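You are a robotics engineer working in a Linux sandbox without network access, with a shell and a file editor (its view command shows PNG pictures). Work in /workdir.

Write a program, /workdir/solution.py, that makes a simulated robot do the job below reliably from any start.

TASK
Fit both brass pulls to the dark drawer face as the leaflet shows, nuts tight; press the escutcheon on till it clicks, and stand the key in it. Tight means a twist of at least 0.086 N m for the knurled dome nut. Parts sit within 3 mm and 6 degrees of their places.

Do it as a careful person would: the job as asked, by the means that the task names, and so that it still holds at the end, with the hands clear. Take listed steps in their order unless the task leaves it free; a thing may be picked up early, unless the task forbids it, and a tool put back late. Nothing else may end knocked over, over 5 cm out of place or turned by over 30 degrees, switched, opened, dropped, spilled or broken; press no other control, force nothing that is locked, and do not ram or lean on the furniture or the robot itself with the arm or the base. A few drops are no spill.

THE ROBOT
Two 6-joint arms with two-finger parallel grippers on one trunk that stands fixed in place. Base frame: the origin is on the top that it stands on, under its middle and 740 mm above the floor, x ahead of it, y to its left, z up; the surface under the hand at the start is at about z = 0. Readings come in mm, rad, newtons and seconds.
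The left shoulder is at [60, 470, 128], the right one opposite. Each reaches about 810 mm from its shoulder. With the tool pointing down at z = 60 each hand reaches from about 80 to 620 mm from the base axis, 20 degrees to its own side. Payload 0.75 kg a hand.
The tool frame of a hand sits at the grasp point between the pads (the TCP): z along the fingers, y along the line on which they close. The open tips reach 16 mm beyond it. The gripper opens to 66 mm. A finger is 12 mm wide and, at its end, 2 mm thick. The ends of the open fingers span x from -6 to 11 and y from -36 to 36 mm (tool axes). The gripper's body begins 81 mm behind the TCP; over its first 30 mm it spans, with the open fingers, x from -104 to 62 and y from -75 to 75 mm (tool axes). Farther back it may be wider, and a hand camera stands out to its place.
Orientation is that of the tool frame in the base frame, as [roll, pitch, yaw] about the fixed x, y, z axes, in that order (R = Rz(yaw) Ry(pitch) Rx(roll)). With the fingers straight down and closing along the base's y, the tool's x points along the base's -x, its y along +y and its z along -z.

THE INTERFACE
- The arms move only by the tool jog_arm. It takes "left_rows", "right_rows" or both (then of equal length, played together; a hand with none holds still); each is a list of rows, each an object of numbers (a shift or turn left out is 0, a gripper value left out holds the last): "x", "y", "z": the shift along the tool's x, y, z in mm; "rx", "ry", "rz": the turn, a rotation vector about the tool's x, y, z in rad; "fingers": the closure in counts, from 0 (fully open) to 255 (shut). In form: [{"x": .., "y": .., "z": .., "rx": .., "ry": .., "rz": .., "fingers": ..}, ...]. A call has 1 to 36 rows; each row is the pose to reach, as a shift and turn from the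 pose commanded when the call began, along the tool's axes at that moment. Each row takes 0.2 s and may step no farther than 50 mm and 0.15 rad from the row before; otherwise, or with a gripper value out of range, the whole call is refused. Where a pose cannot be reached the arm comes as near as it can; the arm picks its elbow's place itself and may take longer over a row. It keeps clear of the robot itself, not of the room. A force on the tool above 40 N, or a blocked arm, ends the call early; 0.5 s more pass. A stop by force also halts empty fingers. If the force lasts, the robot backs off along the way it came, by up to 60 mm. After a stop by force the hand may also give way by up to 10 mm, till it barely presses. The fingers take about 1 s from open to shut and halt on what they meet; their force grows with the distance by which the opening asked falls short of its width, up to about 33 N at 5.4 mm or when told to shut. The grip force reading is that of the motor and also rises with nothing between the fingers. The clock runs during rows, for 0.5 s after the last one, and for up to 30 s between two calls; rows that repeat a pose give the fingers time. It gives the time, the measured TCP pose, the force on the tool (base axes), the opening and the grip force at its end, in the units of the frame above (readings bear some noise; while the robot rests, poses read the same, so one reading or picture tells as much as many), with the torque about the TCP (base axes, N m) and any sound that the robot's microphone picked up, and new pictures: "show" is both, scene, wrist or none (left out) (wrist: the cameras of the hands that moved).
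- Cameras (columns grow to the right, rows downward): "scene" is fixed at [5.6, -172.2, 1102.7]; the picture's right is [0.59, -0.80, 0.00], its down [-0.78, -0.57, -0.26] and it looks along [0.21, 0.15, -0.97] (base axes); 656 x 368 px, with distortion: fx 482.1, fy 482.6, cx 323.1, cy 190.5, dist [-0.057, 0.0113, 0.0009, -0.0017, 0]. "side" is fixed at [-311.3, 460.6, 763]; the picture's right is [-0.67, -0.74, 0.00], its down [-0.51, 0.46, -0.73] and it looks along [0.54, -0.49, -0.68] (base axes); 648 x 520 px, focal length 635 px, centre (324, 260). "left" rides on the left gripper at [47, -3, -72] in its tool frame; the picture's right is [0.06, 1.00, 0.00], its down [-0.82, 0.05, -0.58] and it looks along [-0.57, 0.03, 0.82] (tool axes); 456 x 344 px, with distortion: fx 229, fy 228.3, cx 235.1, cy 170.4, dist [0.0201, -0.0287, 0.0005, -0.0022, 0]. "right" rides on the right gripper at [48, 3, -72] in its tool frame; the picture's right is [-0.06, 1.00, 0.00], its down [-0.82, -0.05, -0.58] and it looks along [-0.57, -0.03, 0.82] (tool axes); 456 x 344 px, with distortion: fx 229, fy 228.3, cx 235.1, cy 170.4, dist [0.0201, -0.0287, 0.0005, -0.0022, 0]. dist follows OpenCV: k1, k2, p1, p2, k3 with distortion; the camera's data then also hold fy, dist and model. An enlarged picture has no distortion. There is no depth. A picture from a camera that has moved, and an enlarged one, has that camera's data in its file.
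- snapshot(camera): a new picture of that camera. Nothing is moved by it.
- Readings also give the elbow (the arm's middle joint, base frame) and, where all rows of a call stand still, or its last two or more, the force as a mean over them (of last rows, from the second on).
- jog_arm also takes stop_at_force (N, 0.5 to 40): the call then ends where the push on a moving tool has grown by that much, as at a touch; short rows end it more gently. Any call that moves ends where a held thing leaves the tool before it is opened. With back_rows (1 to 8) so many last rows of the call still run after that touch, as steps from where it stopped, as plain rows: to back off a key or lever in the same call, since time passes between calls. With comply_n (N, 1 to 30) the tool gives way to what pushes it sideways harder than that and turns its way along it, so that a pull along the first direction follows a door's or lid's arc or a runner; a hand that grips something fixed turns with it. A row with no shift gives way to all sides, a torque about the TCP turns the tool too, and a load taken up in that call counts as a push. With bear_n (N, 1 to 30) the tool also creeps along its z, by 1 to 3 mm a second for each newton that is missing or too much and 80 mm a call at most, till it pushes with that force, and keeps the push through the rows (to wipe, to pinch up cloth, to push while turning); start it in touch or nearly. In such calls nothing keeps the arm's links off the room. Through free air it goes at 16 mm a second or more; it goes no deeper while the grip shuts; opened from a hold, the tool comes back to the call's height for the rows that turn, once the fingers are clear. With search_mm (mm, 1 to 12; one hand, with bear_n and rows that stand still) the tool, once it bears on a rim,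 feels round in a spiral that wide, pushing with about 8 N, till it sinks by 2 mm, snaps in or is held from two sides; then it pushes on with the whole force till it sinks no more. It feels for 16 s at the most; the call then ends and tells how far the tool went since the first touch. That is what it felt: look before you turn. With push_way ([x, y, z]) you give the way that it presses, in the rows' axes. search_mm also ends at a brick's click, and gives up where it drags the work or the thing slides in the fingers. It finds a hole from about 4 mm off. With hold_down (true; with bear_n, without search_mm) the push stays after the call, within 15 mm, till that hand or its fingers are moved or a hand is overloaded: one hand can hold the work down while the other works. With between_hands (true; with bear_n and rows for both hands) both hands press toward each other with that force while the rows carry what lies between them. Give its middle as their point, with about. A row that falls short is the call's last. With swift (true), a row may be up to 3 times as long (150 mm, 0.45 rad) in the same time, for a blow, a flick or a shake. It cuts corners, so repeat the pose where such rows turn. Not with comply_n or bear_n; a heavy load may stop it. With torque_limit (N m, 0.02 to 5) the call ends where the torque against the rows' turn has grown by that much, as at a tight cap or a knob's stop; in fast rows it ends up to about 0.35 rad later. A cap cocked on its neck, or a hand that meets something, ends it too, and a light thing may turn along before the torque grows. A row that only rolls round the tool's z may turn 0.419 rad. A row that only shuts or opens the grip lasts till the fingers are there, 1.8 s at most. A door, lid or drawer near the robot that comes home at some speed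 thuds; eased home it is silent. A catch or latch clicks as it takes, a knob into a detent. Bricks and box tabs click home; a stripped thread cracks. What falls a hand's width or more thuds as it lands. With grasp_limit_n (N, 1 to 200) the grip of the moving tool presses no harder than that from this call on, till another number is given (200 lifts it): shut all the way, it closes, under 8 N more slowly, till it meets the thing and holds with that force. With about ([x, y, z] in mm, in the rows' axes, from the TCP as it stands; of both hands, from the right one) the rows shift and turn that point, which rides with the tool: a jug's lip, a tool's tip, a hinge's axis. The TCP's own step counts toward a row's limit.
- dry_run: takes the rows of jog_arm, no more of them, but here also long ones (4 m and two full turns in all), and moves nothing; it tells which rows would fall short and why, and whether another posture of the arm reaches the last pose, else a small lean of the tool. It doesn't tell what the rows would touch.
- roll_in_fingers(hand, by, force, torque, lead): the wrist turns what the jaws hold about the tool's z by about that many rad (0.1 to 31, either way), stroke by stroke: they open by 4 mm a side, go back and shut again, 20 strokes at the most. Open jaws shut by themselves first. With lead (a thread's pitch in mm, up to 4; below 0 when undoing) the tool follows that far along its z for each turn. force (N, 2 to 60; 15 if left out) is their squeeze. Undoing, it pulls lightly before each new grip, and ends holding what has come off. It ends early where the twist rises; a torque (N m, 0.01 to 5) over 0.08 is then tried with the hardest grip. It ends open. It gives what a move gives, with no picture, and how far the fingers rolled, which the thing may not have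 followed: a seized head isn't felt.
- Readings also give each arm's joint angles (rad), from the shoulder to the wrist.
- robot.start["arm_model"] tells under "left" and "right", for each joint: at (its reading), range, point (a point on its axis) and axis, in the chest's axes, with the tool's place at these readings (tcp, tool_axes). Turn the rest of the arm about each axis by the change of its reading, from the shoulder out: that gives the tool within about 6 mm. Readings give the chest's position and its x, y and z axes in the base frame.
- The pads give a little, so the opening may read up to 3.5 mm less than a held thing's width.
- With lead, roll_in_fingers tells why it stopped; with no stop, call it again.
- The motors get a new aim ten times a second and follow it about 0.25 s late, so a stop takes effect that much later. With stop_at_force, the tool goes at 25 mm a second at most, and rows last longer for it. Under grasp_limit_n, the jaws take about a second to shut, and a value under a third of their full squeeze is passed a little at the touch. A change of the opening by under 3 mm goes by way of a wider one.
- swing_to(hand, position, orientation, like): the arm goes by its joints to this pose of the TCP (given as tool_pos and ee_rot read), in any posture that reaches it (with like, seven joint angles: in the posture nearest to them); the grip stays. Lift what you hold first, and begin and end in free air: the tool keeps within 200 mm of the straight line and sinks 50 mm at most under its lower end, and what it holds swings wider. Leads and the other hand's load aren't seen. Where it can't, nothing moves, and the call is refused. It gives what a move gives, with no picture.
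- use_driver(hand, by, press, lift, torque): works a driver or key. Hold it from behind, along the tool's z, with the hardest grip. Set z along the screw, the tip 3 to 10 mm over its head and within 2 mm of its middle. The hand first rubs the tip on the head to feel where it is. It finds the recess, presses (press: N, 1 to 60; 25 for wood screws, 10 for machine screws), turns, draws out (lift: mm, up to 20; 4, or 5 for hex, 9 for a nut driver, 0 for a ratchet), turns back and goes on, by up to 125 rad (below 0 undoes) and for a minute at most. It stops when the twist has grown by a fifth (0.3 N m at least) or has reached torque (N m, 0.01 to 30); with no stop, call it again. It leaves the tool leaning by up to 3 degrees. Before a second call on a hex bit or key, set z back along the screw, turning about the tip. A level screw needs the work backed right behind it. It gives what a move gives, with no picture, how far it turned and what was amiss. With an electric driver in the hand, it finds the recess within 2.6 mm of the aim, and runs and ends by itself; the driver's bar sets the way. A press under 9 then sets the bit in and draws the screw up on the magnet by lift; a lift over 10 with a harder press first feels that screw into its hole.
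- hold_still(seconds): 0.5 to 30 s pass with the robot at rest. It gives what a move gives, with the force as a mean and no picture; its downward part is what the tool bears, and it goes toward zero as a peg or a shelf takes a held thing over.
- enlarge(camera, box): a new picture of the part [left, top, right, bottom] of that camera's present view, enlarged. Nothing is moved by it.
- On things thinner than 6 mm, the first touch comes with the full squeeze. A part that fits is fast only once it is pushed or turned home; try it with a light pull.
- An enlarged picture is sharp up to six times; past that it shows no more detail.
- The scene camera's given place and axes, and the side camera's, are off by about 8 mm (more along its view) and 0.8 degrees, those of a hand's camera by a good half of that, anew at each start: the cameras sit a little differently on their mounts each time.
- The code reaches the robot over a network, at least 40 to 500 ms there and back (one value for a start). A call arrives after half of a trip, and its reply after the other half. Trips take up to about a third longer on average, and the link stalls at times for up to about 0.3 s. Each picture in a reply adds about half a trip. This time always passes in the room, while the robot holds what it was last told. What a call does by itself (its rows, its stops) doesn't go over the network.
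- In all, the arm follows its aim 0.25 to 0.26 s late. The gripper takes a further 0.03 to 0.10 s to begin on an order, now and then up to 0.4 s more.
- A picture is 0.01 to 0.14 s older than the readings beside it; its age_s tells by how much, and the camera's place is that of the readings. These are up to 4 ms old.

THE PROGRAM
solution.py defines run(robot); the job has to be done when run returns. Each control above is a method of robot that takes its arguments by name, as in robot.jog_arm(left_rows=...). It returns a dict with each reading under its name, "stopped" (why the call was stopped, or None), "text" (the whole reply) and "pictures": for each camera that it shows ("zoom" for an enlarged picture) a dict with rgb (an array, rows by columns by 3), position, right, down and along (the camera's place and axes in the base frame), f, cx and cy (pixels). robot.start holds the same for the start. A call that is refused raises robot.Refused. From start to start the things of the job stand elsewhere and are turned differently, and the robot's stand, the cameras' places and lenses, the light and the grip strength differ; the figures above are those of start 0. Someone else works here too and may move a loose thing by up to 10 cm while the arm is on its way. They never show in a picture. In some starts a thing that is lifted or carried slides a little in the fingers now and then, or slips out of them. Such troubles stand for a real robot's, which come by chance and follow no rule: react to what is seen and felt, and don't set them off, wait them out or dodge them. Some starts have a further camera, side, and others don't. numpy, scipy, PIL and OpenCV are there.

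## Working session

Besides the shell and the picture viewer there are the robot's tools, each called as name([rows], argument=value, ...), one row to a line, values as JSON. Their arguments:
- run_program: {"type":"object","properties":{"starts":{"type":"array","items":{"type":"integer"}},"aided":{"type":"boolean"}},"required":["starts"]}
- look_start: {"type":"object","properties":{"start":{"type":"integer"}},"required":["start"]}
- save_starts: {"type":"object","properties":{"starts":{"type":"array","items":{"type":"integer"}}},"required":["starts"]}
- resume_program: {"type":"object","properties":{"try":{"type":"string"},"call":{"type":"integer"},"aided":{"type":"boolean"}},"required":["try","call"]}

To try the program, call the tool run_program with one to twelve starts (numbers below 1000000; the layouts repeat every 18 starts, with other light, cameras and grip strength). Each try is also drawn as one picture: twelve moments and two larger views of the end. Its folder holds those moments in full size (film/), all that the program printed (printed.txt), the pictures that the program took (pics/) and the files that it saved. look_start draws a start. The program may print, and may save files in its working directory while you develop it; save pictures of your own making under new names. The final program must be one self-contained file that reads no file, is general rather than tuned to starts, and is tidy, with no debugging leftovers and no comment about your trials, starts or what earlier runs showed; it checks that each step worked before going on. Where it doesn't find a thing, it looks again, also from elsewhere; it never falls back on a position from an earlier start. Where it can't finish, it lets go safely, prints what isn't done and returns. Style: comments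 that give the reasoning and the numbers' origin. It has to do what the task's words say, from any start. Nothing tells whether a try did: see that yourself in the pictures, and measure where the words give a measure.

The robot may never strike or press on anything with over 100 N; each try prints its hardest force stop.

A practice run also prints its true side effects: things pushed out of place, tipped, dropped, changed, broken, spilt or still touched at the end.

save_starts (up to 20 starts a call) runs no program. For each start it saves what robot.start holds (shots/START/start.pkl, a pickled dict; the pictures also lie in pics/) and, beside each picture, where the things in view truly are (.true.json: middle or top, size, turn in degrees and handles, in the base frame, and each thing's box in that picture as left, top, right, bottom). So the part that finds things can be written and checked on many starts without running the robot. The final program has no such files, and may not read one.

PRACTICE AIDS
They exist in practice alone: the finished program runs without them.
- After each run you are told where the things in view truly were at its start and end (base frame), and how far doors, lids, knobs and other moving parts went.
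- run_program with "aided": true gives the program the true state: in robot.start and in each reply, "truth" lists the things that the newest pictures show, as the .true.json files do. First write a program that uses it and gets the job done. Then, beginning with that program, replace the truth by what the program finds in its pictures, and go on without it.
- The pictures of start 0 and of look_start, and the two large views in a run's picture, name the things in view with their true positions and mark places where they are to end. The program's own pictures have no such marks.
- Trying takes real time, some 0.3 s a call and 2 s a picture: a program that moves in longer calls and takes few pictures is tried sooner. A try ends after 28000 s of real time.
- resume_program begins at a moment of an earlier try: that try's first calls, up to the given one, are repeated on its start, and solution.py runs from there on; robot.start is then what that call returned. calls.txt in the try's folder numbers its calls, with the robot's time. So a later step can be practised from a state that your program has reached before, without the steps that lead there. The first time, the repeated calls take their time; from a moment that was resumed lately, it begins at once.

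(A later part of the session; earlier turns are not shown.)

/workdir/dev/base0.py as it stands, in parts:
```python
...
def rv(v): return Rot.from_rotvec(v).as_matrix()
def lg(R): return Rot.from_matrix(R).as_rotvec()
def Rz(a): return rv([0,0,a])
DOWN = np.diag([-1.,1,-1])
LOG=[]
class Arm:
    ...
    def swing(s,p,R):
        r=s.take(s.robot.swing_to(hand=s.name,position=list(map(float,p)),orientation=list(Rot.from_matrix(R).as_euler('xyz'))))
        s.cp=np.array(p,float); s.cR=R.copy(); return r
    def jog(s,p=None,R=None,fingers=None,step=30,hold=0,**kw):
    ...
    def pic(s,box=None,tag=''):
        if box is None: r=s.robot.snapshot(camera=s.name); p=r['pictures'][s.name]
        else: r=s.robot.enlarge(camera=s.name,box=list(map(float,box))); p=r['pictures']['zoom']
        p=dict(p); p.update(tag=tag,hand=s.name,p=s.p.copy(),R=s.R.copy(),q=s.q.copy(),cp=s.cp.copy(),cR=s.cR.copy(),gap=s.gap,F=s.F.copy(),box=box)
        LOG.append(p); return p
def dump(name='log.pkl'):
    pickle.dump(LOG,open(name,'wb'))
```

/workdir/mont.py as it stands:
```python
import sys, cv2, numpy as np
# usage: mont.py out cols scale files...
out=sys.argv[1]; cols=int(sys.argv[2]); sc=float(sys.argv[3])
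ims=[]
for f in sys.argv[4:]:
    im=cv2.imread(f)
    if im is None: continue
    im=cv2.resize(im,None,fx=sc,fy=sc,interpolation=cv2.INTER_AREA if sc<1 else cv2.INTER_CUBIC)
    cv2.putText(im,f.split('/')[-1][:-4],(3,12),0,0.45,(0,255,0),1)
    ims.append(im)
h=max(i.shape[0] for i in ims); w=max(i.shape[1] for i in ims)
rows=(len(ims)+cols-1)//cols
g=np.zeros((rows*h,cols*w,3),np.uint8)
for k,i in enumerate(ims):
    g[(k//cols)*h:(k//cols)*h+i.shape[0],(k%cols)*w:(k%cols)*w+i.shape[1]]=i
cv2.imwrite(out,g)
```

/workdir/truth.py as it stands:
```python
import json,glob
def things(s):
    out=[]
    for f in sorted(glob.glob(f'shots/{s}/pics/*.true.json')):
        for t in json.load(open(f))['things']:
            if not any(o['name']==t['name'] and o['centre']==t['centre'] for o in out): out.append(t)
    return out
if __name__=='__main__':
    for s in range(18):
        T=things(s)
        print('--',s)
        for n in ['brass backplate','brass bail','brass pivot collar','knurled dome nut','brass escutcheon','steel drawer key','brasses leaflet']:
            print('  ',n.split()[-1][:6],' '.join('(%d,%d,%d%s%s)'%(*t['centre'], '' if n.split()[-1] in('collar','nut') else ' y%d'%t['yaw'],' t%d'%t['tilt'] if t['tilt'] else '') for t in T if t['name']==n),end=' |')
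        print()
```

View /workdir/v/a.png

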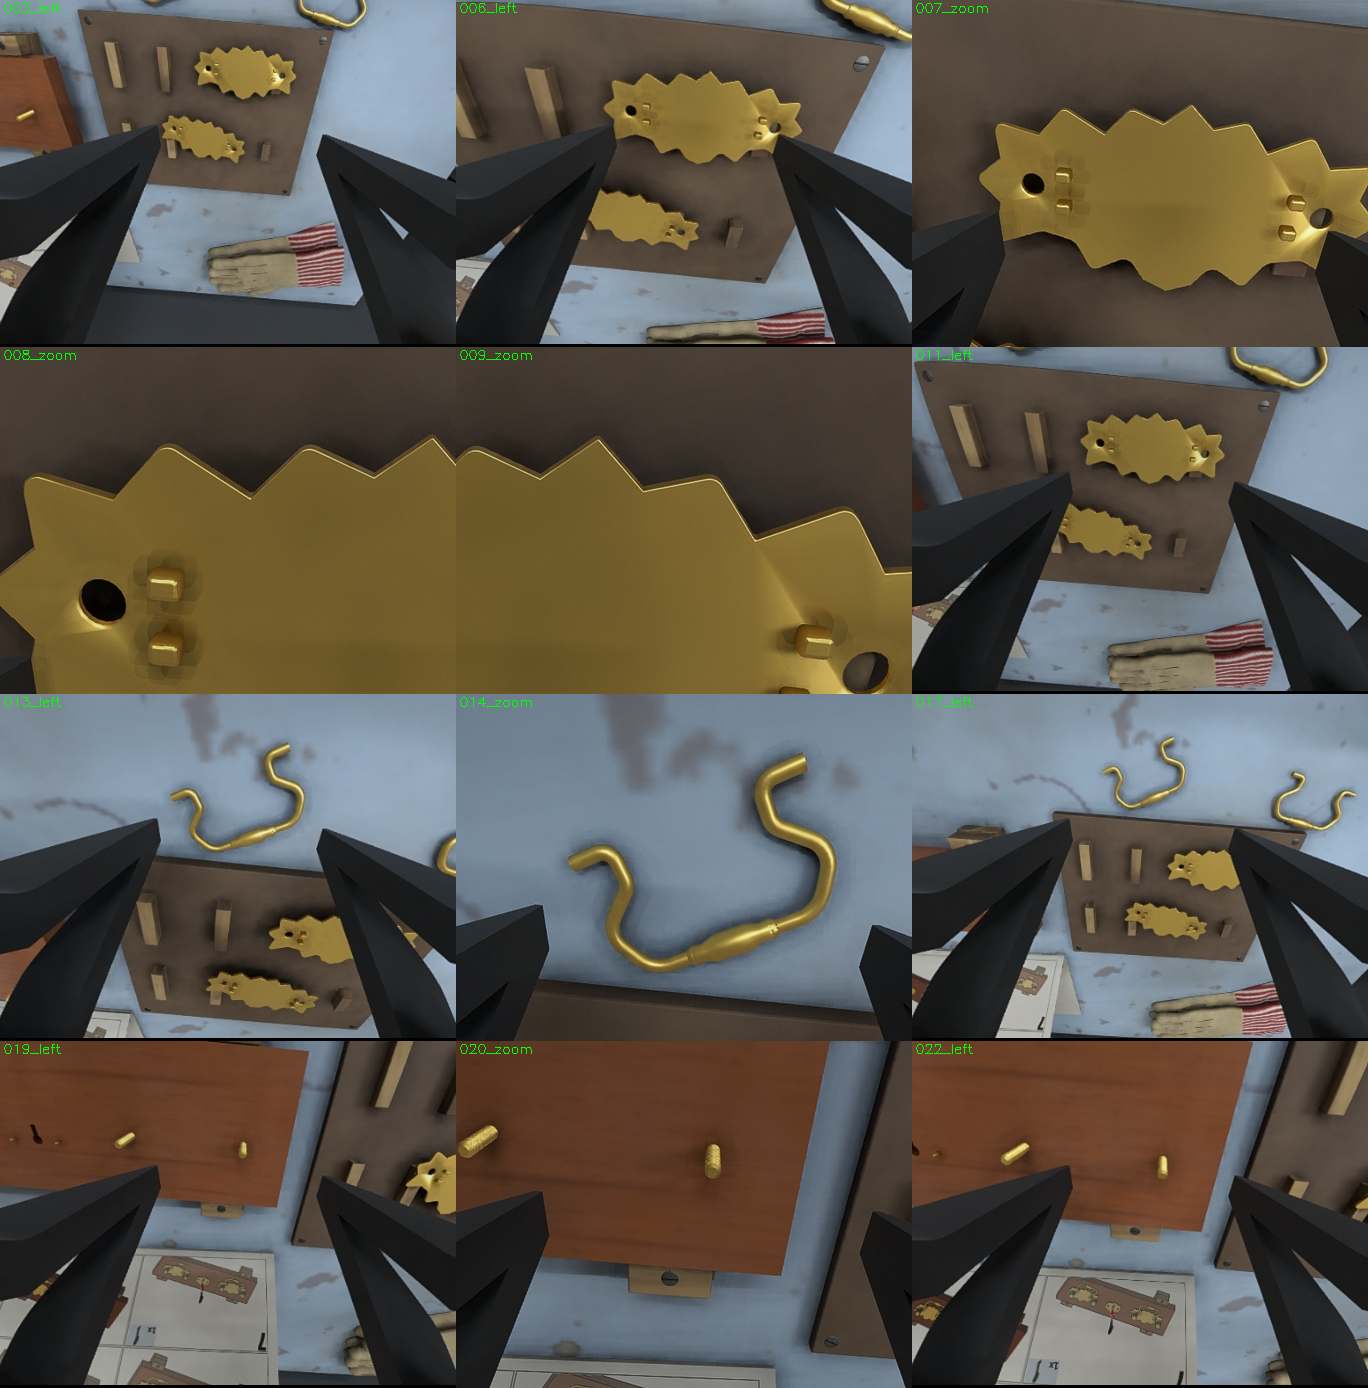

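View /workdir/v/b.png

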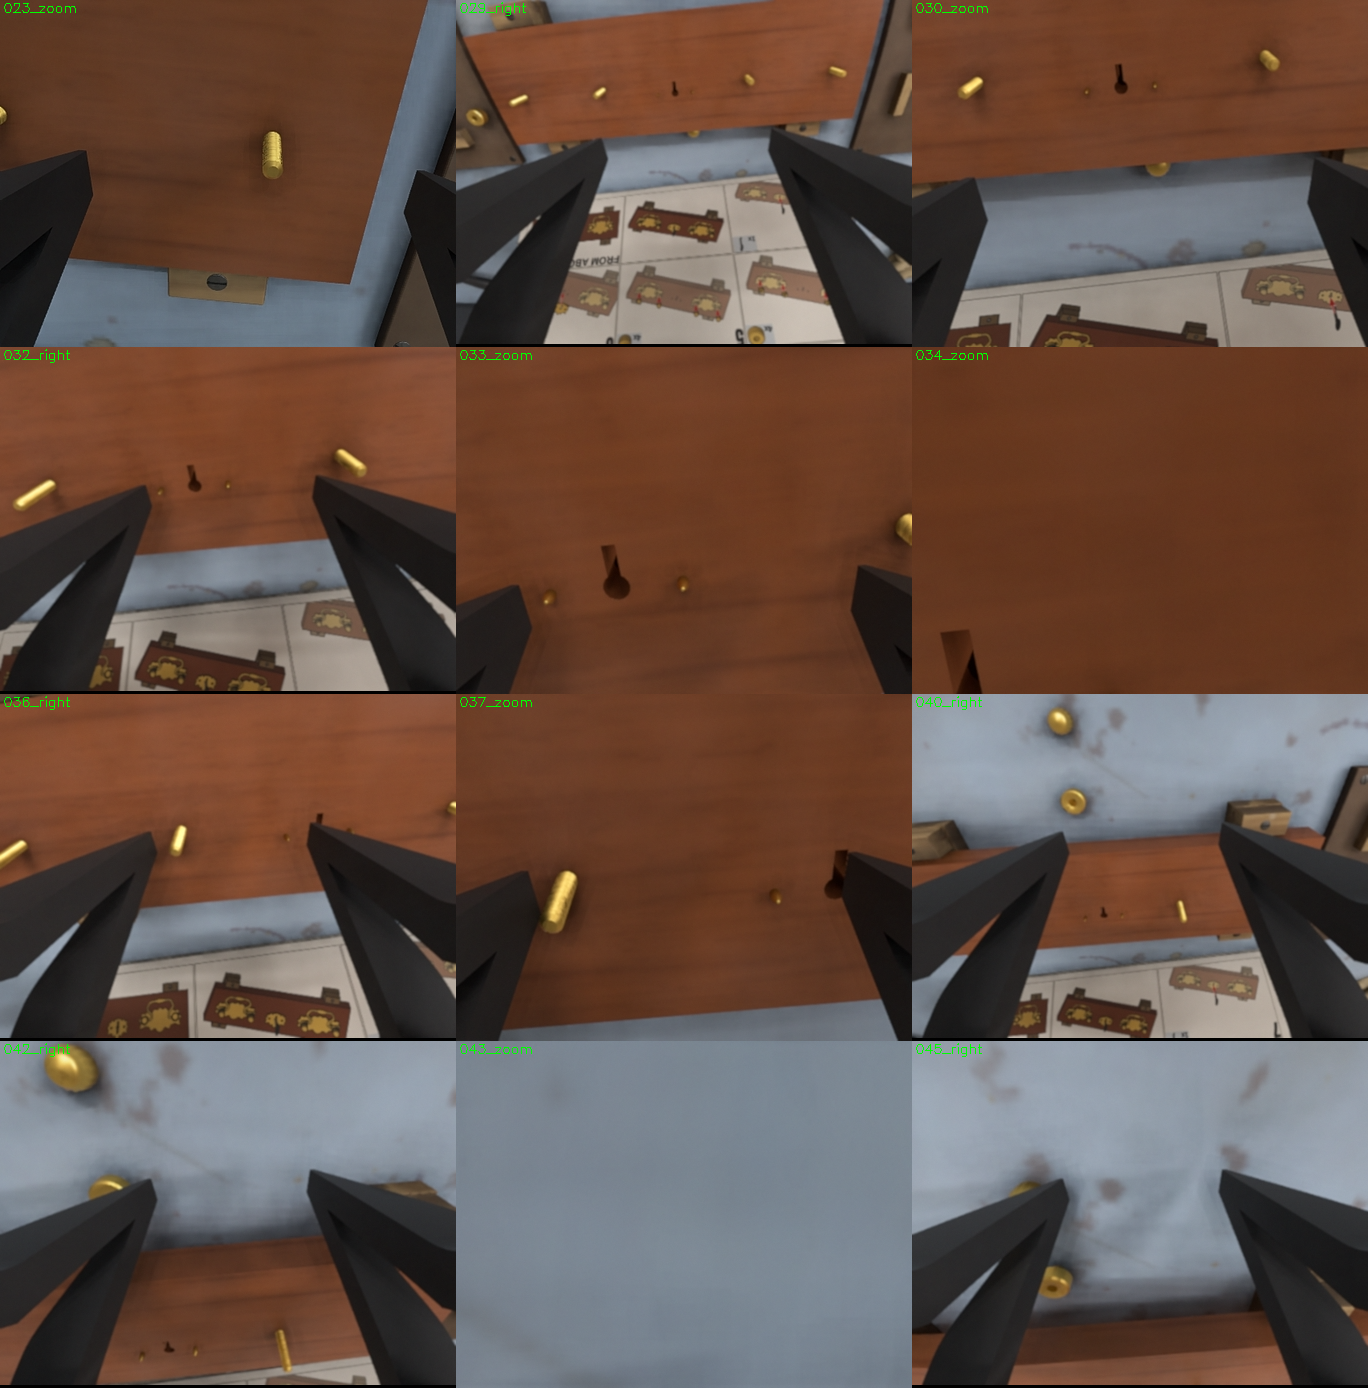

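View /workdir/v/c.png

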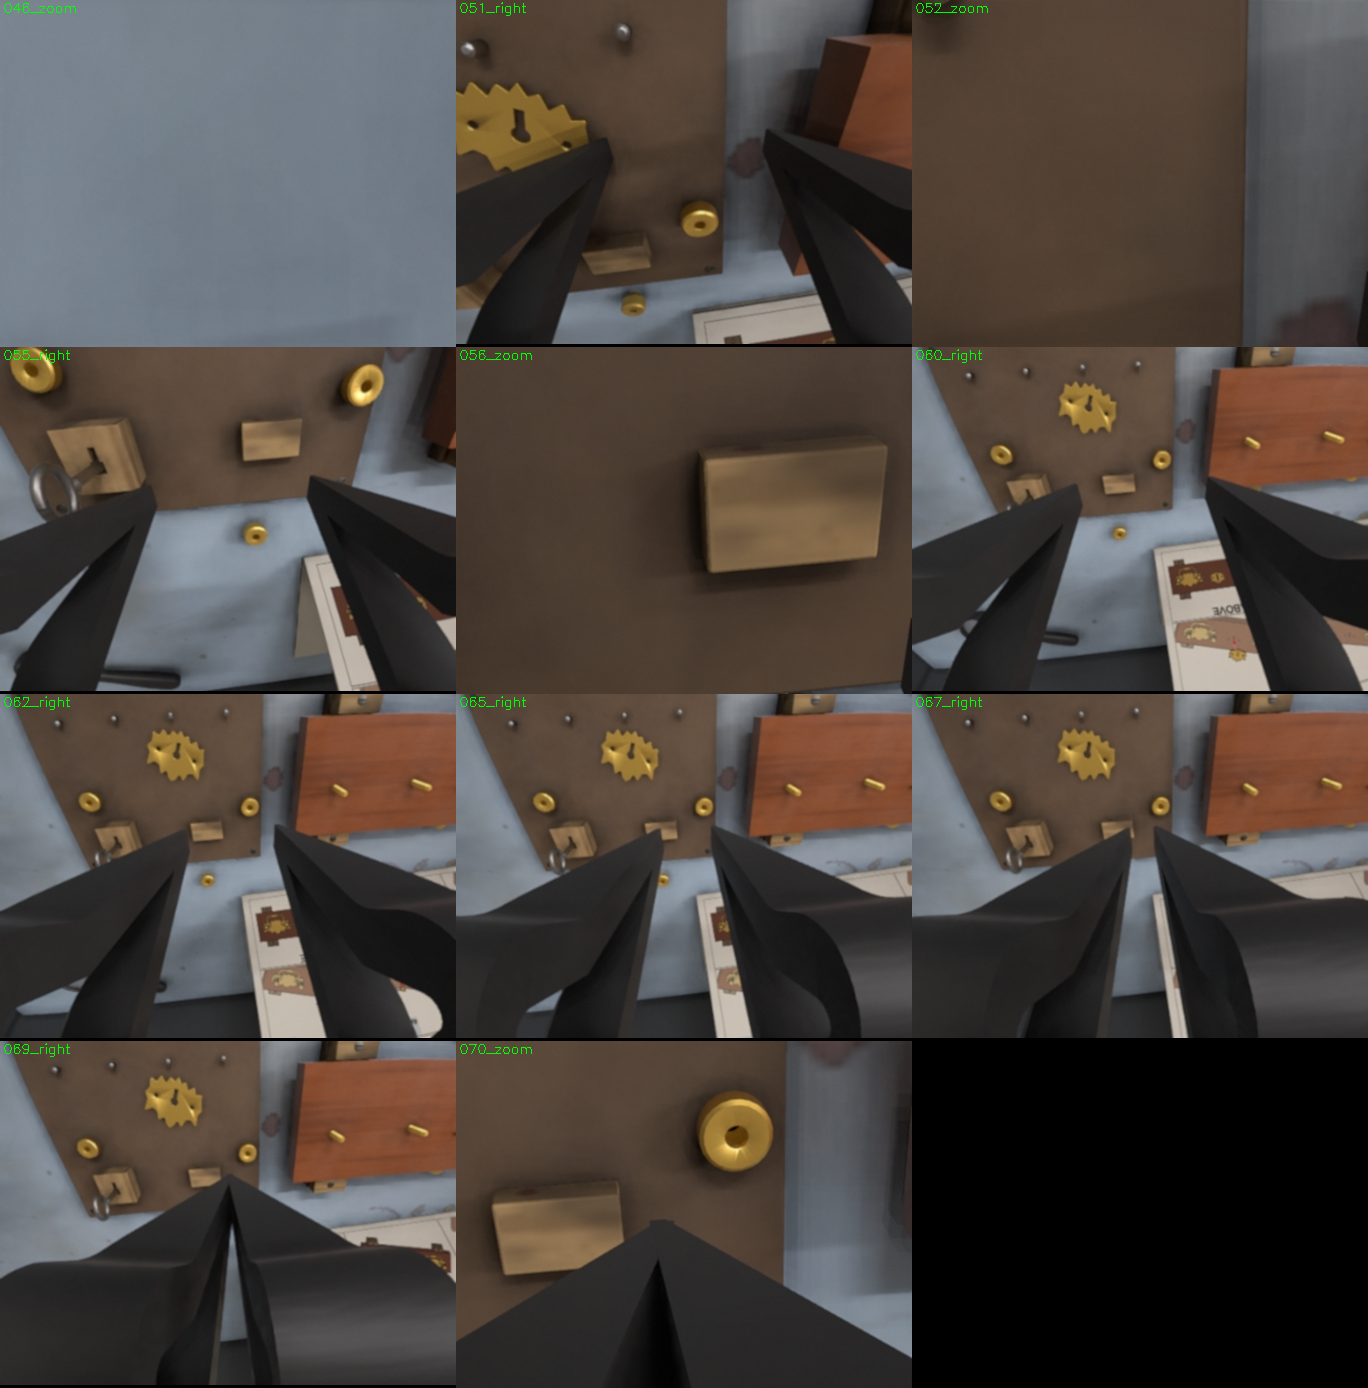

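```bash
cd /workdir
cat > dev/e2.py <<'EOF'
def run(robot):
    L=Arm(robot,'left'); Rr=Arm(robot,'right')
    rng=np.random.default_rng(0)
    Rr.swing([300,-450,280],DOWN)
    for A,sg in ((L,1),(Rr,-1)):
        A.swing([300,sg*200,250],DOWN)
        y0=-90
        for k in range(44):
            if sg>0: p=np.array([rng.uniform(200,380),rng.uniform(20,330),rng.uniform(140,230)])
            else: p=np.array([rng.uniform(200,380),rng.uniform(-420,-20),rng.uniform(140,230)])
            yaw=[0,0,0,-sg*0.8,-sg*1.57,-sg*1.57,sg*0.6,0,0,0,0][k%11] if k<33 else [0,-sg*1.57,-sg*2.6,-sg*3.0,-sg*2.2,-sg*1.57,0,sg*1.,sg*1.5,sg*.8,0][k%11]
            t=rng.uniform(-.25,.25,3)*(k%2); t[2]=0
            if k<33 and k%4==0: t=np.array([0,0.4,0]); p[0]=min(p[0]+40,370)
            R=rv(t)@Rz(yaw)@DOWN
            r=A.jog(p,R,step=45,hold=1)
            print(k,np.round(A.p-p,1),np.round(lg(A.R@R.T),3),A.q,r['stopped'])
            A.pic(None,'cal')
            if r['stopped'] or np.linalg.norm(A.p-p)>20:
                A.swing([300,sg*200,250],DOWN)
        A.swing([300,sg*450,280],DOWN)
    LOG.append(dict(tag='model',model=robot.start['arm_model']))
    dump()
EOF
cat dev/base0.py dev/e2.py > solution.py
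```

```text
(no output)
```

run_program(starts=[0,4,10])

```text
start 0: the program ran to its end; ended at 201 s after 182 calls; force stops 0; side effects: none; picture: runs/004_start0/film.png
truly, at the start (base frame, mm): brass backplate middle [264.0, 273.0, 22.0], turned -91.0 degrees; brass bail middle [182.0, 193.0, 3.0], turned 118.0 degrees; brass backplate middle [344.0, 230.0, 22.0], turned -106.0 degrees; brass bail middle [193.0, 348.0, 3.0], turned 79.0 degrees; brass pivot collar middle [232.0, -111.0, 6.0], turned 123.0 degrees; brass pivot collar middle [338.0, -319.0, 15.0], turned -172.0 degrees; brass pivot collar middle [433.0, -373.0, 6.0], turned 175.0 degrees; brass pivot collar middle [321.0, -469.0, 15.0], turned -122.0 degrees; steel drawer key middle [363.0, -456.0, 41.0], turned -90.0 degrees; knurled dome nut middle [379.0, -87.0, 7.0], turned -153.0 degrees; knurled dome nut middle [181.0, -108.0, 7.0], turned -96.0 degrees; knurled dome nut middle [119.0, -166.0, 7.0], turned 129.0 degrees; knurled dome nut middle [197.0, -527.0, 7.0], turned -42.0 degrees; brass escutcheon middle [289.0, -384.0, 10.0], turned -112.0 degrees; brasses leaflet middle [553.0, -115.0, 133.0], turned -87.0 degrees; work gloves middle [598.0, 349.0, 13.0], turned -70.0 degrees
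truly, at the end (base frame, mm): brass backplate middle [264.0, 273.0, 22.0], turned -91.0 degrees; brass bail middle [182.0, 193.0, 3.0], turned 118.0 degrees; brass backplate middle [344.0, 230.0, 22.0], turned -106.0 degrees; brass bail middle [193.0, 348.0, 3.0], turned 79.0 degrees; brass pivot collar middle [232.0, -111.0, 6.0], turned 123.0 degrees; brass pivot collar middle [338.0, -319.0, 15.0], turned -172.0 degrees; brass pivot collar middle [433.0, -373.0, 6.0], turned 175.0 degrees; brass pivot collar middle [321.0, -469.0, 15.0], turned -122.0 degrees; steel drawer key middle [363.0, -456.0, 41.0], turned -90.0 degrees; knurled dome nut middle [379.0, -87.0, 7.0], turned -153.0 degrees; knurled dome nut middle [181.0, -108.0, 7.0], turned -96.0 degrees; knurled dome nut middle [119.0, -166.0, 7.0], turned 129.0 degrees; knurled dome nut middle [197.0, -527.0, 7.0], turned -42.0 degrees; brass escutcheon middle [289.0, -384.0, 10.0], turned -112.0 degrees; work gloves middle [598.0, 349.0, 13.0], turned -70.0 degrees; magnifying glass middle [630.0, -560.0, 9.0], turned -115.0 degrees
-6.4 -8.9] [-0.028  0.012 -0.01 ] [ 1.086  0.122  0.     1.548 -0.002  1.501  1.094] None
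19 [-2.1  0.1 -3.7] [-0.008  0.006 -0.   ] [0.74  0.096 0.    1.775 0.035 1.548 0.735] None
20 [  3.2  -4.3 -10.4] [-0.021  0.016 -0.005] [0.764 0.756 0.    0.675 0.3   2.014 0.86 ] None
21 [  1.1   0.3 -15.9] [-0.023  0.027 -0.   ] [0.766 0.344 0.    1.264 0.264 1.545 0.763] None
22 [-0.4  1.4 -4.2] [-0.008  0.022  0.002] [ 0.305 -0.201  0.     1.976  0.     1.393  0.304] None
23 [-2.9 -1.2 -0.8] [-0.006  0.007  0.001] [ 0.026 -0.771  0.     2.421  0.241  1.381 -0.009] None
24 [ 0.  -1.9 -9.3] [-0.021  0.008  0.004] [0.778 0.168 0.    1.449 0.278 1.829 0.808] None
25 [-0.9 -2.4 -9.7] [-0.022  0.017 -0.008] [0.81  0.442 0.    1.052 0.178 1.578 0.026] None
26 [ 0.7  1.8 -4.4] [-0.007  0.015  0.001] [ 0.543 -0.262  0.     1.925  0.     1.494 -1.03 ] None
27 [-3.2 -3.9 -8.7] [-0.018  0.015  0.   ] [ 0.935  0.248  0.     1.536  0.003  1.307 -0.637] None
28 [-2.7 -0.1 -7.2] [-0.018  0.018  0.014] [0.644 0.431 0.    1.121 0.246 1.932 1.281] None
29 [  2.9   2.5 -11.1] [-0.022  0.014 -0.008] [1.    0.257 0.    1.384 0.12  1.782 1.018] None
30 [-0.  -4.1 -8.5] [-0.026  0.019 -0.003] [1.018 0.339 0.    1.286 0.003 1.548 1.019] None
31 [ 1.  -0.7 -8.4] [-0.018  0.014 -0.004] [ 0.965  0.483  0.     1.004 -0.003  1.754  0.967] None
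32 [ 2.5  0.1 -9.9] [-0.019  0.013 -0.002] [0.487 0.325 0.    1.468 0.178 1.724 0.487] None
33 [ 2.   0.3 -8.1] [-0.017  0.015 -0.002] [ 1.105 -0.082  0.     1.758 -0.11   1.372  1.121] None
34 [-3.8 -2.8 -9.3] [-0.023  0.012 -0.005] [ 1.025  0.302  0.     1.426 -0.002  1.442 -0.541] None
35 [  2.    1.7 -11.5] [-0.023  0.01  -0.014] [ 1.223  0.138  0.     1.487 -0.113  1.557 -1.36 ] None
36 [-0.5  1.4 -7.7] [-0.023  0.013 -0.001] [ 0.946 -0.005  0.     1.74  -0.003  1.433 -2.054] None
37 [ 1.4  0.2 -6.4] [-0.014  0.015  0.003] [ 0.716 -0.175  0.     1.895 -0.019  1.351 -1.485] None
38 [-1.  -5.  -7.4] [-0.019  0.009  0.003] [ 0.887  0.072  0.     1.618 -0.005  1.473 -0.686] None
39 [ 1.  -5.2 -6.6] [-0.021  0.009 -0.001] [0.925 0.295 0.    1.496 0.291 1.365 0.866] None
40 [ 1.5  1.4 -3.3] [-0.011  0.011  0.   ] [ 1.037 -0.202  0.     2.047  0.003  1.312  2.035] None
41 [-2.9 -1.1 -7.9] [-0.017  0.014  0.008] [ 0.826 -0.093  0.     1.752 -0.042  1.363  2.325] None
42 [-0.9 -3.9 -9.2] [-0.024  0.011 -0.01 ] [1.021 0.222 0.    1.456 0.    1.491 1.829] None
43 [-0.3  1.7 -1.5] [-0.004  0.008 -0.002] [ 0.176 -0.586  0.     2.276  0.138  1.496  0.162] None

start 4: the program ran to its end; ended at 245 s after 182 calls; force stops 0; side effects: none; picture: runs/004_start4/film.png
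truly, at the start (base frame, mm): brass backplate middle [272.0, 385.0, 22.0], turned -90.0 degrees; brass bail middle [353.0, 222.0, 18.0], turned 126.0 degrees; brass backplate middle [347.0, 365.0, 22.0], turned -83.0 degrees; brass bail middle [176.0, 335.0, 3.0], turned -17.0 degrees; brass pivot collar middle [141.0, -58.0, 6.0], turned 47.0 degrees; brass pivot collar middle [178.0, -342.0, 6.0], turned 42.0 degrees; brass pivot collar middle [91.0, -92.0, 6.0], turned -157.0 degrees; brass pivot collar middle [184.0, -260.0, 6.0], turned 39.0 degrees; steel drawer key middle [363.0, -356.0, 41.0], turned -90.0 degrees; knurled dome nut middle [384.0, 77.0, 7.0], turned 140.0 degrees; knurled dome nut middle [475.0, -216.0, 7.0], turned 20.0 degrees; knurled dome nut middle [294.0, -351.0, 16.0], turned -23.0 degrees; knurled dome nut middle [110.0, -271.0, 7.0], turned -1.0 degrees; brass escutcheon middle [311.0, -265.0, 10.0], turned -94.0 degrees; work gloves middle [598.0, 449.0, 13.0], turned -70.0 degrees; brasses leaflet middle [535.0, 40.0, 133.0], turned -97.0 degrees
truly, at the end (base frame, mm): brass backplate middle [272.0, 385.0, 22.0], turned -90.0 degrees; brass bail middle [353.0, 222.0, 18.0], turned 126.0 degrees; brass backplate middle [347.0, 365.0, 22.0], turned -83.0 degrees; brass bail middle [176.0, 335.0, 3.0], turned -17.0 degrees; brass pivot collar middle [141.0, -58.0, 6.0], turned 47.0 degrees; brass pivot collar middle [178.0, -342.0, 6.0], turned 42.0 degrees; brass pivot collar middle [91.0, -92.0, 6.0], turned -157.0 degrees; brass pivot collar middle [184.0, -260.0, 6.0], turned 39.0 degrees; steel drawer key middle [363.0, -356.0, 41.0], turned -90.0 degrees; knurled dome nut middle [384.0, 77.0, 7.0], turned 140.0 degrees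; knurled dome nut middle [475.0, -216.0, 7.0], turned 20.0 degrees; knurled dome nut middle [294.0, -351.0, 16.0], turned -23.0 degrees; knurled dome nut middle [110.0, -271.0, 7.0], turned -1.0 degrees; brass escutcheon middle [311.0, -265.0, 10.0], turned -94.0 degrees; work gloves middle [598.0, 449.0, 13.0], turned -70.0 degrees; magnifying glass middle [630.0, -460.0, 9.0], turned -115.0 degrees
 [-1.  -4.6 -7.3] [-0.027  0.012 -0.01 ] [1.087 0.124 0.    1.539 0.    1.506 1.098] None
19 [-0.9  1.3 -4. ] [-0.008  0.002 -0.   ] [0.742 0.099 0.    1.772 0.033 1.545 0.737] None
20 [ 1.  -3.2 -9.4] [-0.021  0.01   0.   ] [0.771 0.747 0.    0.686 0.297 2.009 0.859] None
21 [  0.2   0.4 -15.2] [-0.031  0.026 -0.003] [0.77  0.344 0.    1.26  0.258 1.548 0.77 ] None
22 [ 0.   0.3 -5.7] [-0.006  0.019  0.002] [ 0.3   -0.202  0.     1.979  0.     1.384  0.298] None
23 [-0.3  0.1 -2. ] [-0.006  0.012  0.003] [ 0.035 -0.757  0.     2.417  0.241  1.372 -0.003] None
24 [ 0.2 -4.9 -6.8] [-0.018  0.007  0.002] [0.773 0.157 0.    1.454 0.278 1.833 0.805] None
25 [-1.9 -2.9 -9.6] [-0.024  0.022 -0.012] [0.808 0.44  0.    1.056 0.18  1.58  0.03 ] None
26 [ 0.4  1.9 -4.8] [-0.009  0.014 -0.004] [ 0.545 -0.26   0.     1.925 -0.002  1.494 -1.021] None
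27 [-3.5 -4.5 -8.9] [-0.022  0.02   0.   ] [ 0.934  0.251  0.     1.534  0.005  1.312 -0.639] None
28 [-2.1 -0.4 -9.4] [-0.016  0.019  0.009] [0.642 0.433 0.    1.126 0.248 1.927 1.283] None
29 [  1.1   0.5 -10.4] [-0.03   0.016 -0.01 ] [1.004 0.253 0.    1.389 0.119 1.787 1.023] None
30 [-0.3 -4.7 -8.8] [-0.023  0.016  0.001] [1.018 0.333 0.    1.295 0.003 1.539 1.016] None
31 [-2.  -1.5 -8.6] [-0.02   0.013 -0.004] [ 0.97   0.475  0.     1.019 -0.005  1.749  0.972] None
32 [  1.1   0.  -10.6] [-0.019  0.019 -0.006] [0.489 0.323 0.    1.473 0.18  1.724 0.49 ] None
33 [ 1.6  0.7 -8.1] [-0.019  0.011  0.006] [ 1.107 -0.082  0.     1.758 -0.112  1.372  1.117] None
34 [-3.9 -2.7 -8.5] [-0.019  0.012  0.   ] [ 1.025  0.3    0.     1.426  0.     1.438 -0.548] None
35 [  1.8   0.6 -10.9] [-0.023  0.011 -0.009] [ 1.223  0.133  0.     1.492 -0.113  1.555 -1.367] None
36 [-1.4  0.3 -8.3] [-0.025  0.009 -0.001] [ 0.948 -0.01   0.     1.749 -0.007  1.429 -2.049] None
37 [-0.8  2.1 -5.7] [-0.018  0.018  0.015] [ 0.724 -0.175  0.     1.892 -0.019  1.358 -1.489] None
38 [-0.5 -4.4 -7.5] [-0.018  0.014  0.003] [ 0.885  0.075  0.     1.614 -0.002  1.475 -0.689] None
39 [ 1.5 -3.6 -5. ] [-0.014  0.005  0.007] [0.925 0.297 0.    1.487 0.291 1.367 0.859] None
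40 [ 1.2 -0.2 -5.7] [-0.01   0.011  0.001] [ 1.035 -0.206  0.     2.059  0.003  1.304  2.032] None
41 [-3.7 -2.  -8.2] [-0.02   0.02   0.013] [ 0.826 -0.093  0.     1.756 -0.038  1.365  2.316] None
42 [-0.3 -4.8 -8.7] [-0.024  0.012 -0.012] [1.019 0.22  0.    1.457 0.    1.491 1.829] None
43 [ 0.1 -1.4 -1.3] [-0.006  0.007 -0.007] [ 0.162 -0.59   0.     2.276  0.134  1.497  0.155] None

start 10: the program ran to its end; ended at 224 s after 182 calls; force stops 0; side effects: none; picture: runs/004_start10/film.png
truly, at the start (base frame, mm): brass backplate middle [269.0, 370.0, 22.0], turned -91.0 degrees; brass bail middle [179.0, 64.0, 3.0], turned 169.0 degrees; brass backplate middle [354.0, 371.0, 22.0], turned -83.0 degrees; brass bail middle [182.0, 300.0, 3.0], turned 129.0 degrees; brass pivot collar middle [401.0, -268.0, 15.0], turned -77.0 degrees; brass pivot collar middle [232.0, -3.0, 6.0], turned 178.0 degrees; brass pivot collar middle [431.0, -185.0, 6.0], turned -69.0 degrees; brass pivot collar middle [72.0, -205.0, 6.0], turned 0.0 degrees; steel drawer key middle [363.0, -356.0, 41.0], turned -90.0 degrees; knurled dome nut middle [124.0, -292.0, 7.0], turned 80.0 degrees; knurled dome nut middle [132.0, -19.0, 7.0], turned -41.0 degrees; knurled dome nut middle [381.0, -32.0, 7.0], turned 122.0 degrees; knurled dome nut middle [354.0, -463.0, 7.0], turned 69.0 degrees; brass escutcheon middle [296.0, -280.0, 10.0], turned -125.0 degrees; brasses leaflet middle [579.0, 60.0, 133.0], turned -91.0 degrees
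truly, at the end (base frame, mm): brass backplate middle [269.0, 370.0, 22.0], turned -91.0 degrees; brass bail middle [179.0, 64.0, 3.0], turned 169.0 degrees; brass backplate middle [354.0, 371.0, 22.0], turned -83.0 degrees; brass bail middle [182.0, 300.0, 3.0], turned 129.0 degrees; brass pivot collar middle [401.0, -268.0, 15.0], turned -77.0 degrees; brass pivot collar middle [232.0, -3.0, 6.0], turned 178.0 degrees; brass pivot collar middle [431.0, -185.0, 6.0], turned -69.0 degrees; brass pivot collar middle [72.0, -205.0, 6.0], turned 0.0 degrees; steel drawer key middle [363.0, -356.0, 41.0], turned -90.0 degrees; knurled dome nut middle [124.0, -292.0, 7.0], turned 80.0 degrees; knurled dome nut middle [132.0, -19.0, 7.0], turned -41.0 degrees; knurled dome nut middle [381.0, -32.0, 7.0], turned 122.0 degrees; knurled dome nut middle [354.0, -463.0, 7.0], turned 69.0 degrees; brass escutcheon middle [296.0, -280.0, 10.0], turned -125.0 degrees; work gloves middle [598.0, 449.0, 13.0], turned -70.0 degrees; magnifying glass middle [630.0, -460.0, 9.0], turned -115.0 degrees
007] [ 1.089  0.127  0.     1.531 -0.002  1.51   1.096] None
19 [-2.   1.6 -3.5] [-0.01   0.007 -0.003] [0.742 0.101 0.    1.77  0.037 1.552 0.74 ] None
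20 [ 3.9 -4.8 -8.1] [-0.019  0.016 -0.004] [0.763 0.757 0.    0.665 0.302 2.021 0.86 ] None
21 [  3.5   0.2 -14.9] [-0.025  0.028 -0.008] [0.763 0.347 0.    1.255 0.264 1.548 0.768] None
22 [ 0.3  1.7 -6.9] [-0.005  0.021  0.003] [ 0.304 -0.197  0.     1.979  0.002  1.382  0.3  ] None
23 [-1.1  0.6 -1.5] [-0.006  0.006  0.003] [ 0.038 -0.766  0.     2.421  0.239  1.37   0.   ] None
24 [ 1.6 -0.8 -5.4] [-0.016  0.007  0.001] [0.777 0.169 0.    1.433 0.281 1.838 0.812] None
25 [ 0.5 -2.9 -8.7] [-0.024  0.018 -0.011] [0.806 0.447 0.    1.042 0.176 1.587 0.028] None
26 [-0.6  4.2 -3.7] [-0.007  0.02  -0.002] [ 0.552 -0.258  0.     1.92   0.002  1.499 -1.018] None
27 [ 0.1 -5.2 -6.8] [-0.025  0.018  0.004] [ 0.927  0.253  0.     1.522  0.003  1.321 -0.648] None
28 [-2.3  0.3 -9. ] [-0.014  0.014  0.01 ] [0.644 0.431 0.    1.127 0.246 1.923 1.281] None
29 [  0.8   3.4 -10.2] [-0.025  0.012 -0.007] [1.007 0.255 0.    1.384 0.119 1.785 1.025] None
30 [-1.6 -3.5 -8.3] [-0.023  0.016 -0.   ] [1.021 0.335 0.    1.292 0.002 1.543 1.021] None
31 [-2.5  0.1 -9.3] [-0.018  0.011 -0.006] [ 0.972  0.475  0.     1.021 -0.005  1.744  0.976] None
32 [  1.8   0.4 -11.8] [-0.014  0.017 -0.005] [0.487 0.325 0.    1.473 0.183 1.719 0.487] None
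33 [ 0.7 -1.  -8.2] [-0.02   0.014  0.005] [ 1.107 -0.086  0.     1.763 -0.112  1.374  1.117] None
34 [-3.9 -3.4 -8.5] [-0.024  0.014 -0.004] [ 1.025  0.3    0.     1.424 -0.002  1.445 -0.545] None
35 [  1.3   0.8 -10.2] [-0.025  0.007 -0.013] [ 1.227  0.134  0.     1.487 -0.117  1.56  -1.36 ] None
36 [ 1.   1.4 -7.7] [-0.023  0.01  -0.001] [ 0.942 -0.003  0.     1.737 -0.005  1.433 -2.056] None
37 [-0.7 -0.1 -5.9] [-0.016  0.015  0.012] [ 0.719 -0.178  0.     1.897 -0.021  1.354 -1.489] None
38 [-1.  -4.5 -8.5] [-0.021  0.015 -0.002] [ 0.887  0.077  0.     1.616 -0.003  1.475 -0.681] None
39 [ 2.  -3.  -5.8] [-0.015  0.007  0.002] [0.925 0.298 0.    1.487 0.293 1.363 0.862] None
40 [ 3.  -0.1 -5.9] [-0.014  0.009  0.003] [ 1.031e+00 -2.010e-01  0.000e+00  2.054e+00  2.000e-03  1.306e+00
  2.026e+00] None
41 [-4.4 -1.1 -7.3] [-0.016  0.014  0.011] [ 0.829 -0.096  0.     1.756 -0.04   1.361  2.323] None
42 [-1.6 -3.5 -8.3] [-0.018  0.011 -0.01 ] [1.021 0.218 0.    1.459 0.002 1.487 1.831] None
43 [-1.  -0.5 -0.8] [-0.009  0.007  0.   ] [ 0.171 -0.592  0.     2.276  0.133  1.501  0.159] None
```

```bash
cd /workdir; cat > dev/sfm.py <<'EOF'
import numpy as np, cv2, pickle, sys
from scipy.spatial.transform import Rotation as Rot
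from scipy.optimize import least_squares
from scipy.sparse import lil_matrix
def rv(v): return Rot.from_rotvec(v).as_matrix()
def lg(R): return Rot.from_matrix(R).as_rotvec()
def camR(p):
    M=np.c_[p['right'],p['down'],p['along']]; U,_,V=np.linalg.svd(M); return U@V
def norm(p,uv):
    K=np.array([[p['f'],0,p['cx']],[0,p.get('fy',p['f']),p['cy']],[0,0,1]])
    return cv2.undistortPoints(np.asarray(uv,float).reshape(-1,1,2),K,np.array(p.get('dist',[0]*5),float)).reshape(-1,2)
run=sys.argv[1]
LOG=pickle.load(open(run+'/log.pkl','rb'))
P=[p for p in LOG if p['tag']=='cal']
mask={}
for h in ('left','right'):
    st=np.array([p['rgb'].max(2) for p in P if p['hand']==h])
    m=(np.percentile(st,80,axis=0)<90).astype(np.uint8)
    mask[h]=255*(1-cv2.dilate(m,np.ones((11,11),np.uint8)))
sift=cv2.SIFT_create(3000,contrastThreshold=0.012)
F=[]
for p in P:
    g=cv2.cvtColor(p['rgb'],cv2.COLOR_RGB2GRAY)
    k,d=sift.detectAndCompute(g,mask[p['hand']])
    uv=np.array([q.pt for q in k])-0.25+0.5
    d=np.sqrt(d/d.sum(1,keepdims=True))
    n=norm(p,uv); ray=np.c_[n,np.ones(len(n))]@camR(p).T
    F.append((uv,n,d.astype(np.float32),ray/np.linalg.norm(ray,axis=1)[:,None]))
print('feat',np.mean([len(f[0]) for f in F]))
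bf=cv2.BFMatcher()
par={}
def find(a):
    while par.setdefault(a,a)!=a: a=par[a]
    return a
for i in range(len(P)):
    for j in range(i+1,len(P)):
        if np.linalg.norm(P[i]['position']-P[j]['position'])>330: continue
        m=[a for a,b in bf.knnMatch(F[i][2],F[j][2],k=2) if a.distance<0.75*b.distance]
        if len(m)<12: continue
        a=np.array([x.queryIdx for x in m]); b=np.array([x.trainIdx for x in m])
        B=P[j]['position']-P[i]['position']
        ok=np.ones(len(a),bool)
        # loose prior from readings
        for t in range(len(a)):
            ri,rj=F[i][3][a[t]],F[j][3][b[t]]
            d0=np.clip((20-P[i]['position'][2])/min(ri[2],-1e-3),100,500)
            best=9
            for d in d0*np.linspace(.5,1.3,17):
                v=ri*d-B; best=min(best,np.linalg.norm(v/np.linalg.norm(v)-rj))
            ok[t]=best<0.12
        a,b=a[ok],b[ok]
        if len(a)<12: continue
        E,inl=cv2.findEssentialMat(F[i][1][a],F[j][1][b],np.eye(3),cv2.RANSAC,0.999,0.8/229)
        if inl is None or inl.sum()<12: continue
        for x,y in zip(a[inl.ravel()>0],b[inl.ravel()>0]): par[find((i,x))]=find((j,y))
tr={}
for a in list(par): tr.setdefault(find(a),[]).append(a)
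tr=[t for t in tr.values() if len(t)>=3 and len({i for i,_ in t})==len(t)]
print('tracks',len(tr))
C=np.array([p['position'] for p in P]); R=np.array([camR(p) for p in P])
X=[];obs=[]
for t in tr:
    A=np.zeros((3,3));b=np.zeros(3)
    for i,k in t:
        r=F[i][3][k]; M=np.eye(3)-np.outer(r,r); A+=M;b+=M@C[i]
    if np.linalg.eigvalsh(A)[0]/len(t)<0.004: continue
    x=np.linalg.solve(A,b)
    if not(-80<x[2]<330) or x[0]>900: continue
    if any((R[i].T@(x-C[i]))[2]<60 for i,k in t): continue
    for i,k in t: obs.append((i,len(X),*F[i][1][k]))
    X.append(x)
X=np.array(X);obs=np.array(obs); ci=obs[:,0].astype(int); pi=obs[:,1].astype(int); uv=obs[:,2:]
print(len(X),len(obs))
import scipy.sparse as sp, scipy.sparse.linalg as spl
C0=C.copy();R0=R.copy(); n=len(P)
for it in range(40):
    Y=np.einsum('nji,nj->ni',R[ci],X[pi]-C[ci]); e=(Y[:,:2]/Y[:,2:]-uv)*229
    r=np.linalg.norm(e,axis=1); s=max(0.4,8*0.75**it); w=1/np.sqrt(1+(r/s)**2)
    Jp=np.zeros((len(Y),2,3)); Jp[:,0,0]=Jp[:,1,1]=1/Y[:,2]; Jp[:,:,2]=-Y[:,:2]/Y[:,2:]**2; Jp*=229*w[:,None,None]
    JX=np.einsum('nab,ncb->nac',Jp,R[ci]); D=X[pi]-C[ci]
    Jw=np.cross(JX,D[:,None,:])
    rows=np.repeat(np.arange(2*len(Y)),9)
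    cols=np.concatenate([ci[:,None]*6+np.arange(6),6*n+pi[:,None]*3+np.arange(3)],1).repeat(2,0).ravel()
    J=sp.csr_matrix((np.concatenate([-JX,Jw,JX],2).ravel(),(rows,cols)),shape=(2*len(Y),6*n+3*len(X)))
    pw=np.r_[np.tile([1/60]*3+[1/0.3]*3,n),np.full(3*len(X),1e-3)]
    pe=np.r_[np.c_[C-C0,Rot.from_matrix(R@R0.transpose(0,2,1)).as_rotvec()].ravel(),np.zeros(3*len(X))]
    dx=spl.spsolve((J.T@J+sp.diags(pw**2)).tocsc(),-J.T@(e*w[:,None]).ravel()-pw**2*pe)
    d=dx[:6*n].reshape(n,6); C=C+d[:,:3]; R=rv(d[:,3:])@R; X=X+dx[6*n:].reshape(-1,3)
print('median err',np.median(r),'inl',(r<1).mean())
cnt=np.bincount(ci[r<1],minlength=n); print(cnt)
good=np.bincount(pi,r>1)==0
# table plane
rng=np.random.default_rng(0); G=X[good]; G=G[G[:,2]<45]; best=None
for _ in range(3000):
    a,b,c=G[rng.choice(len(G),3,replace=False)]; nn=np.cross(b-a,c-a); nn/=np.linalg.norm(nn)*np.sign(nn[2])
    if nn[2]<.98: continue
    k=np.abs((G-a)@nn)<1.0
    if best is None or k.sum()>best.sum(): best=k
Q=G[best]; m=Q.mean(0); nn=np.linalg.svd(Q-m,full_matrices=False)[2][2]; nn*=np.sign(nn[2]); print('plane',best.sum(),m,nn)
A=rv(np.cross(nn,[0,0,1])); f=lambda Z:(Z-m)@A.T+[m[0],m[1],0]
C=f(C);X=f(X);R=A@R
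print(np.histogram(X[good][:,2],np.arange(-10,60,2))[0])
pickle.dump(dict(C=C,R=R,X=X,cnt=cnt,good=good),open(run+'/sfm.pkl','wb'))
EOF
for s in 0 4 10; do python3 dev/sfm.py runs/004_start$s; done
```

```text
feat 479.27272727272725
tracks 2066
1914 11785
median err 0.23834137662795338 inl 0.8752651675859143
[ 75 122 127 107  97 100 119 104 156 115 112 143 128 118 136  50  87  80
 137 164 176 112 111 130  91  90 103 119 110 132 104  85 161 109 160  48
  82  48 137 108  72  41 102 144 118  95 197 186  91  98 147 182 196 117
 151  52 160 205 114  95 108  66 203  97 112 185  80  88 121 147 146 101
 115 109 186 185 148 175  93  66  55  89 138  83  34 126 112  91]
plane 187 [304.35371755  85.50326568   4.32128984] [-0.022159    0.00147244  0.99975337]
[  0   2   2   8 111 115  28  29  25  40  48  20  15  18  57  74  29  27
  33  40   9  12  18  11   8   7   9  12  13  10  11   8   8   4]
feat 467.0
tracks 1801
1699 10922
median err 0.24360167760435564 inl 0.864493682475737
[104 174 159 102 113  84 162 163 152 154 110 136 139 174 193  66 113 162
 169 240 205 146 160 193 122 107 127 117 124 154 130 125 156 154 167  71
  81  48 140 150 104  80 148 186  92  98  76  87  33  94  47 111  70 112
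  49  21  79  71 134  77  75  40  95  45  98 112  42  21 113 119  98  85
  34  91 126 134  58  73  89  48  50 107 113 116  15  73  50   7]
plane 171 [236.58575684  53.70080359  -4.30079134] [-0.00939872  0.02952279  0.99951992]
[  0   0   1   8  86 118  21  22  22  35  48  20  11   8  35  76  37  26
  34  31  15  13  17   9   6   8   7   8   9   8  10   6   2   7]
Still running in the background as job /tmp/bash_jobs.1000/5fcfb99fe04e (pid 1324).
```

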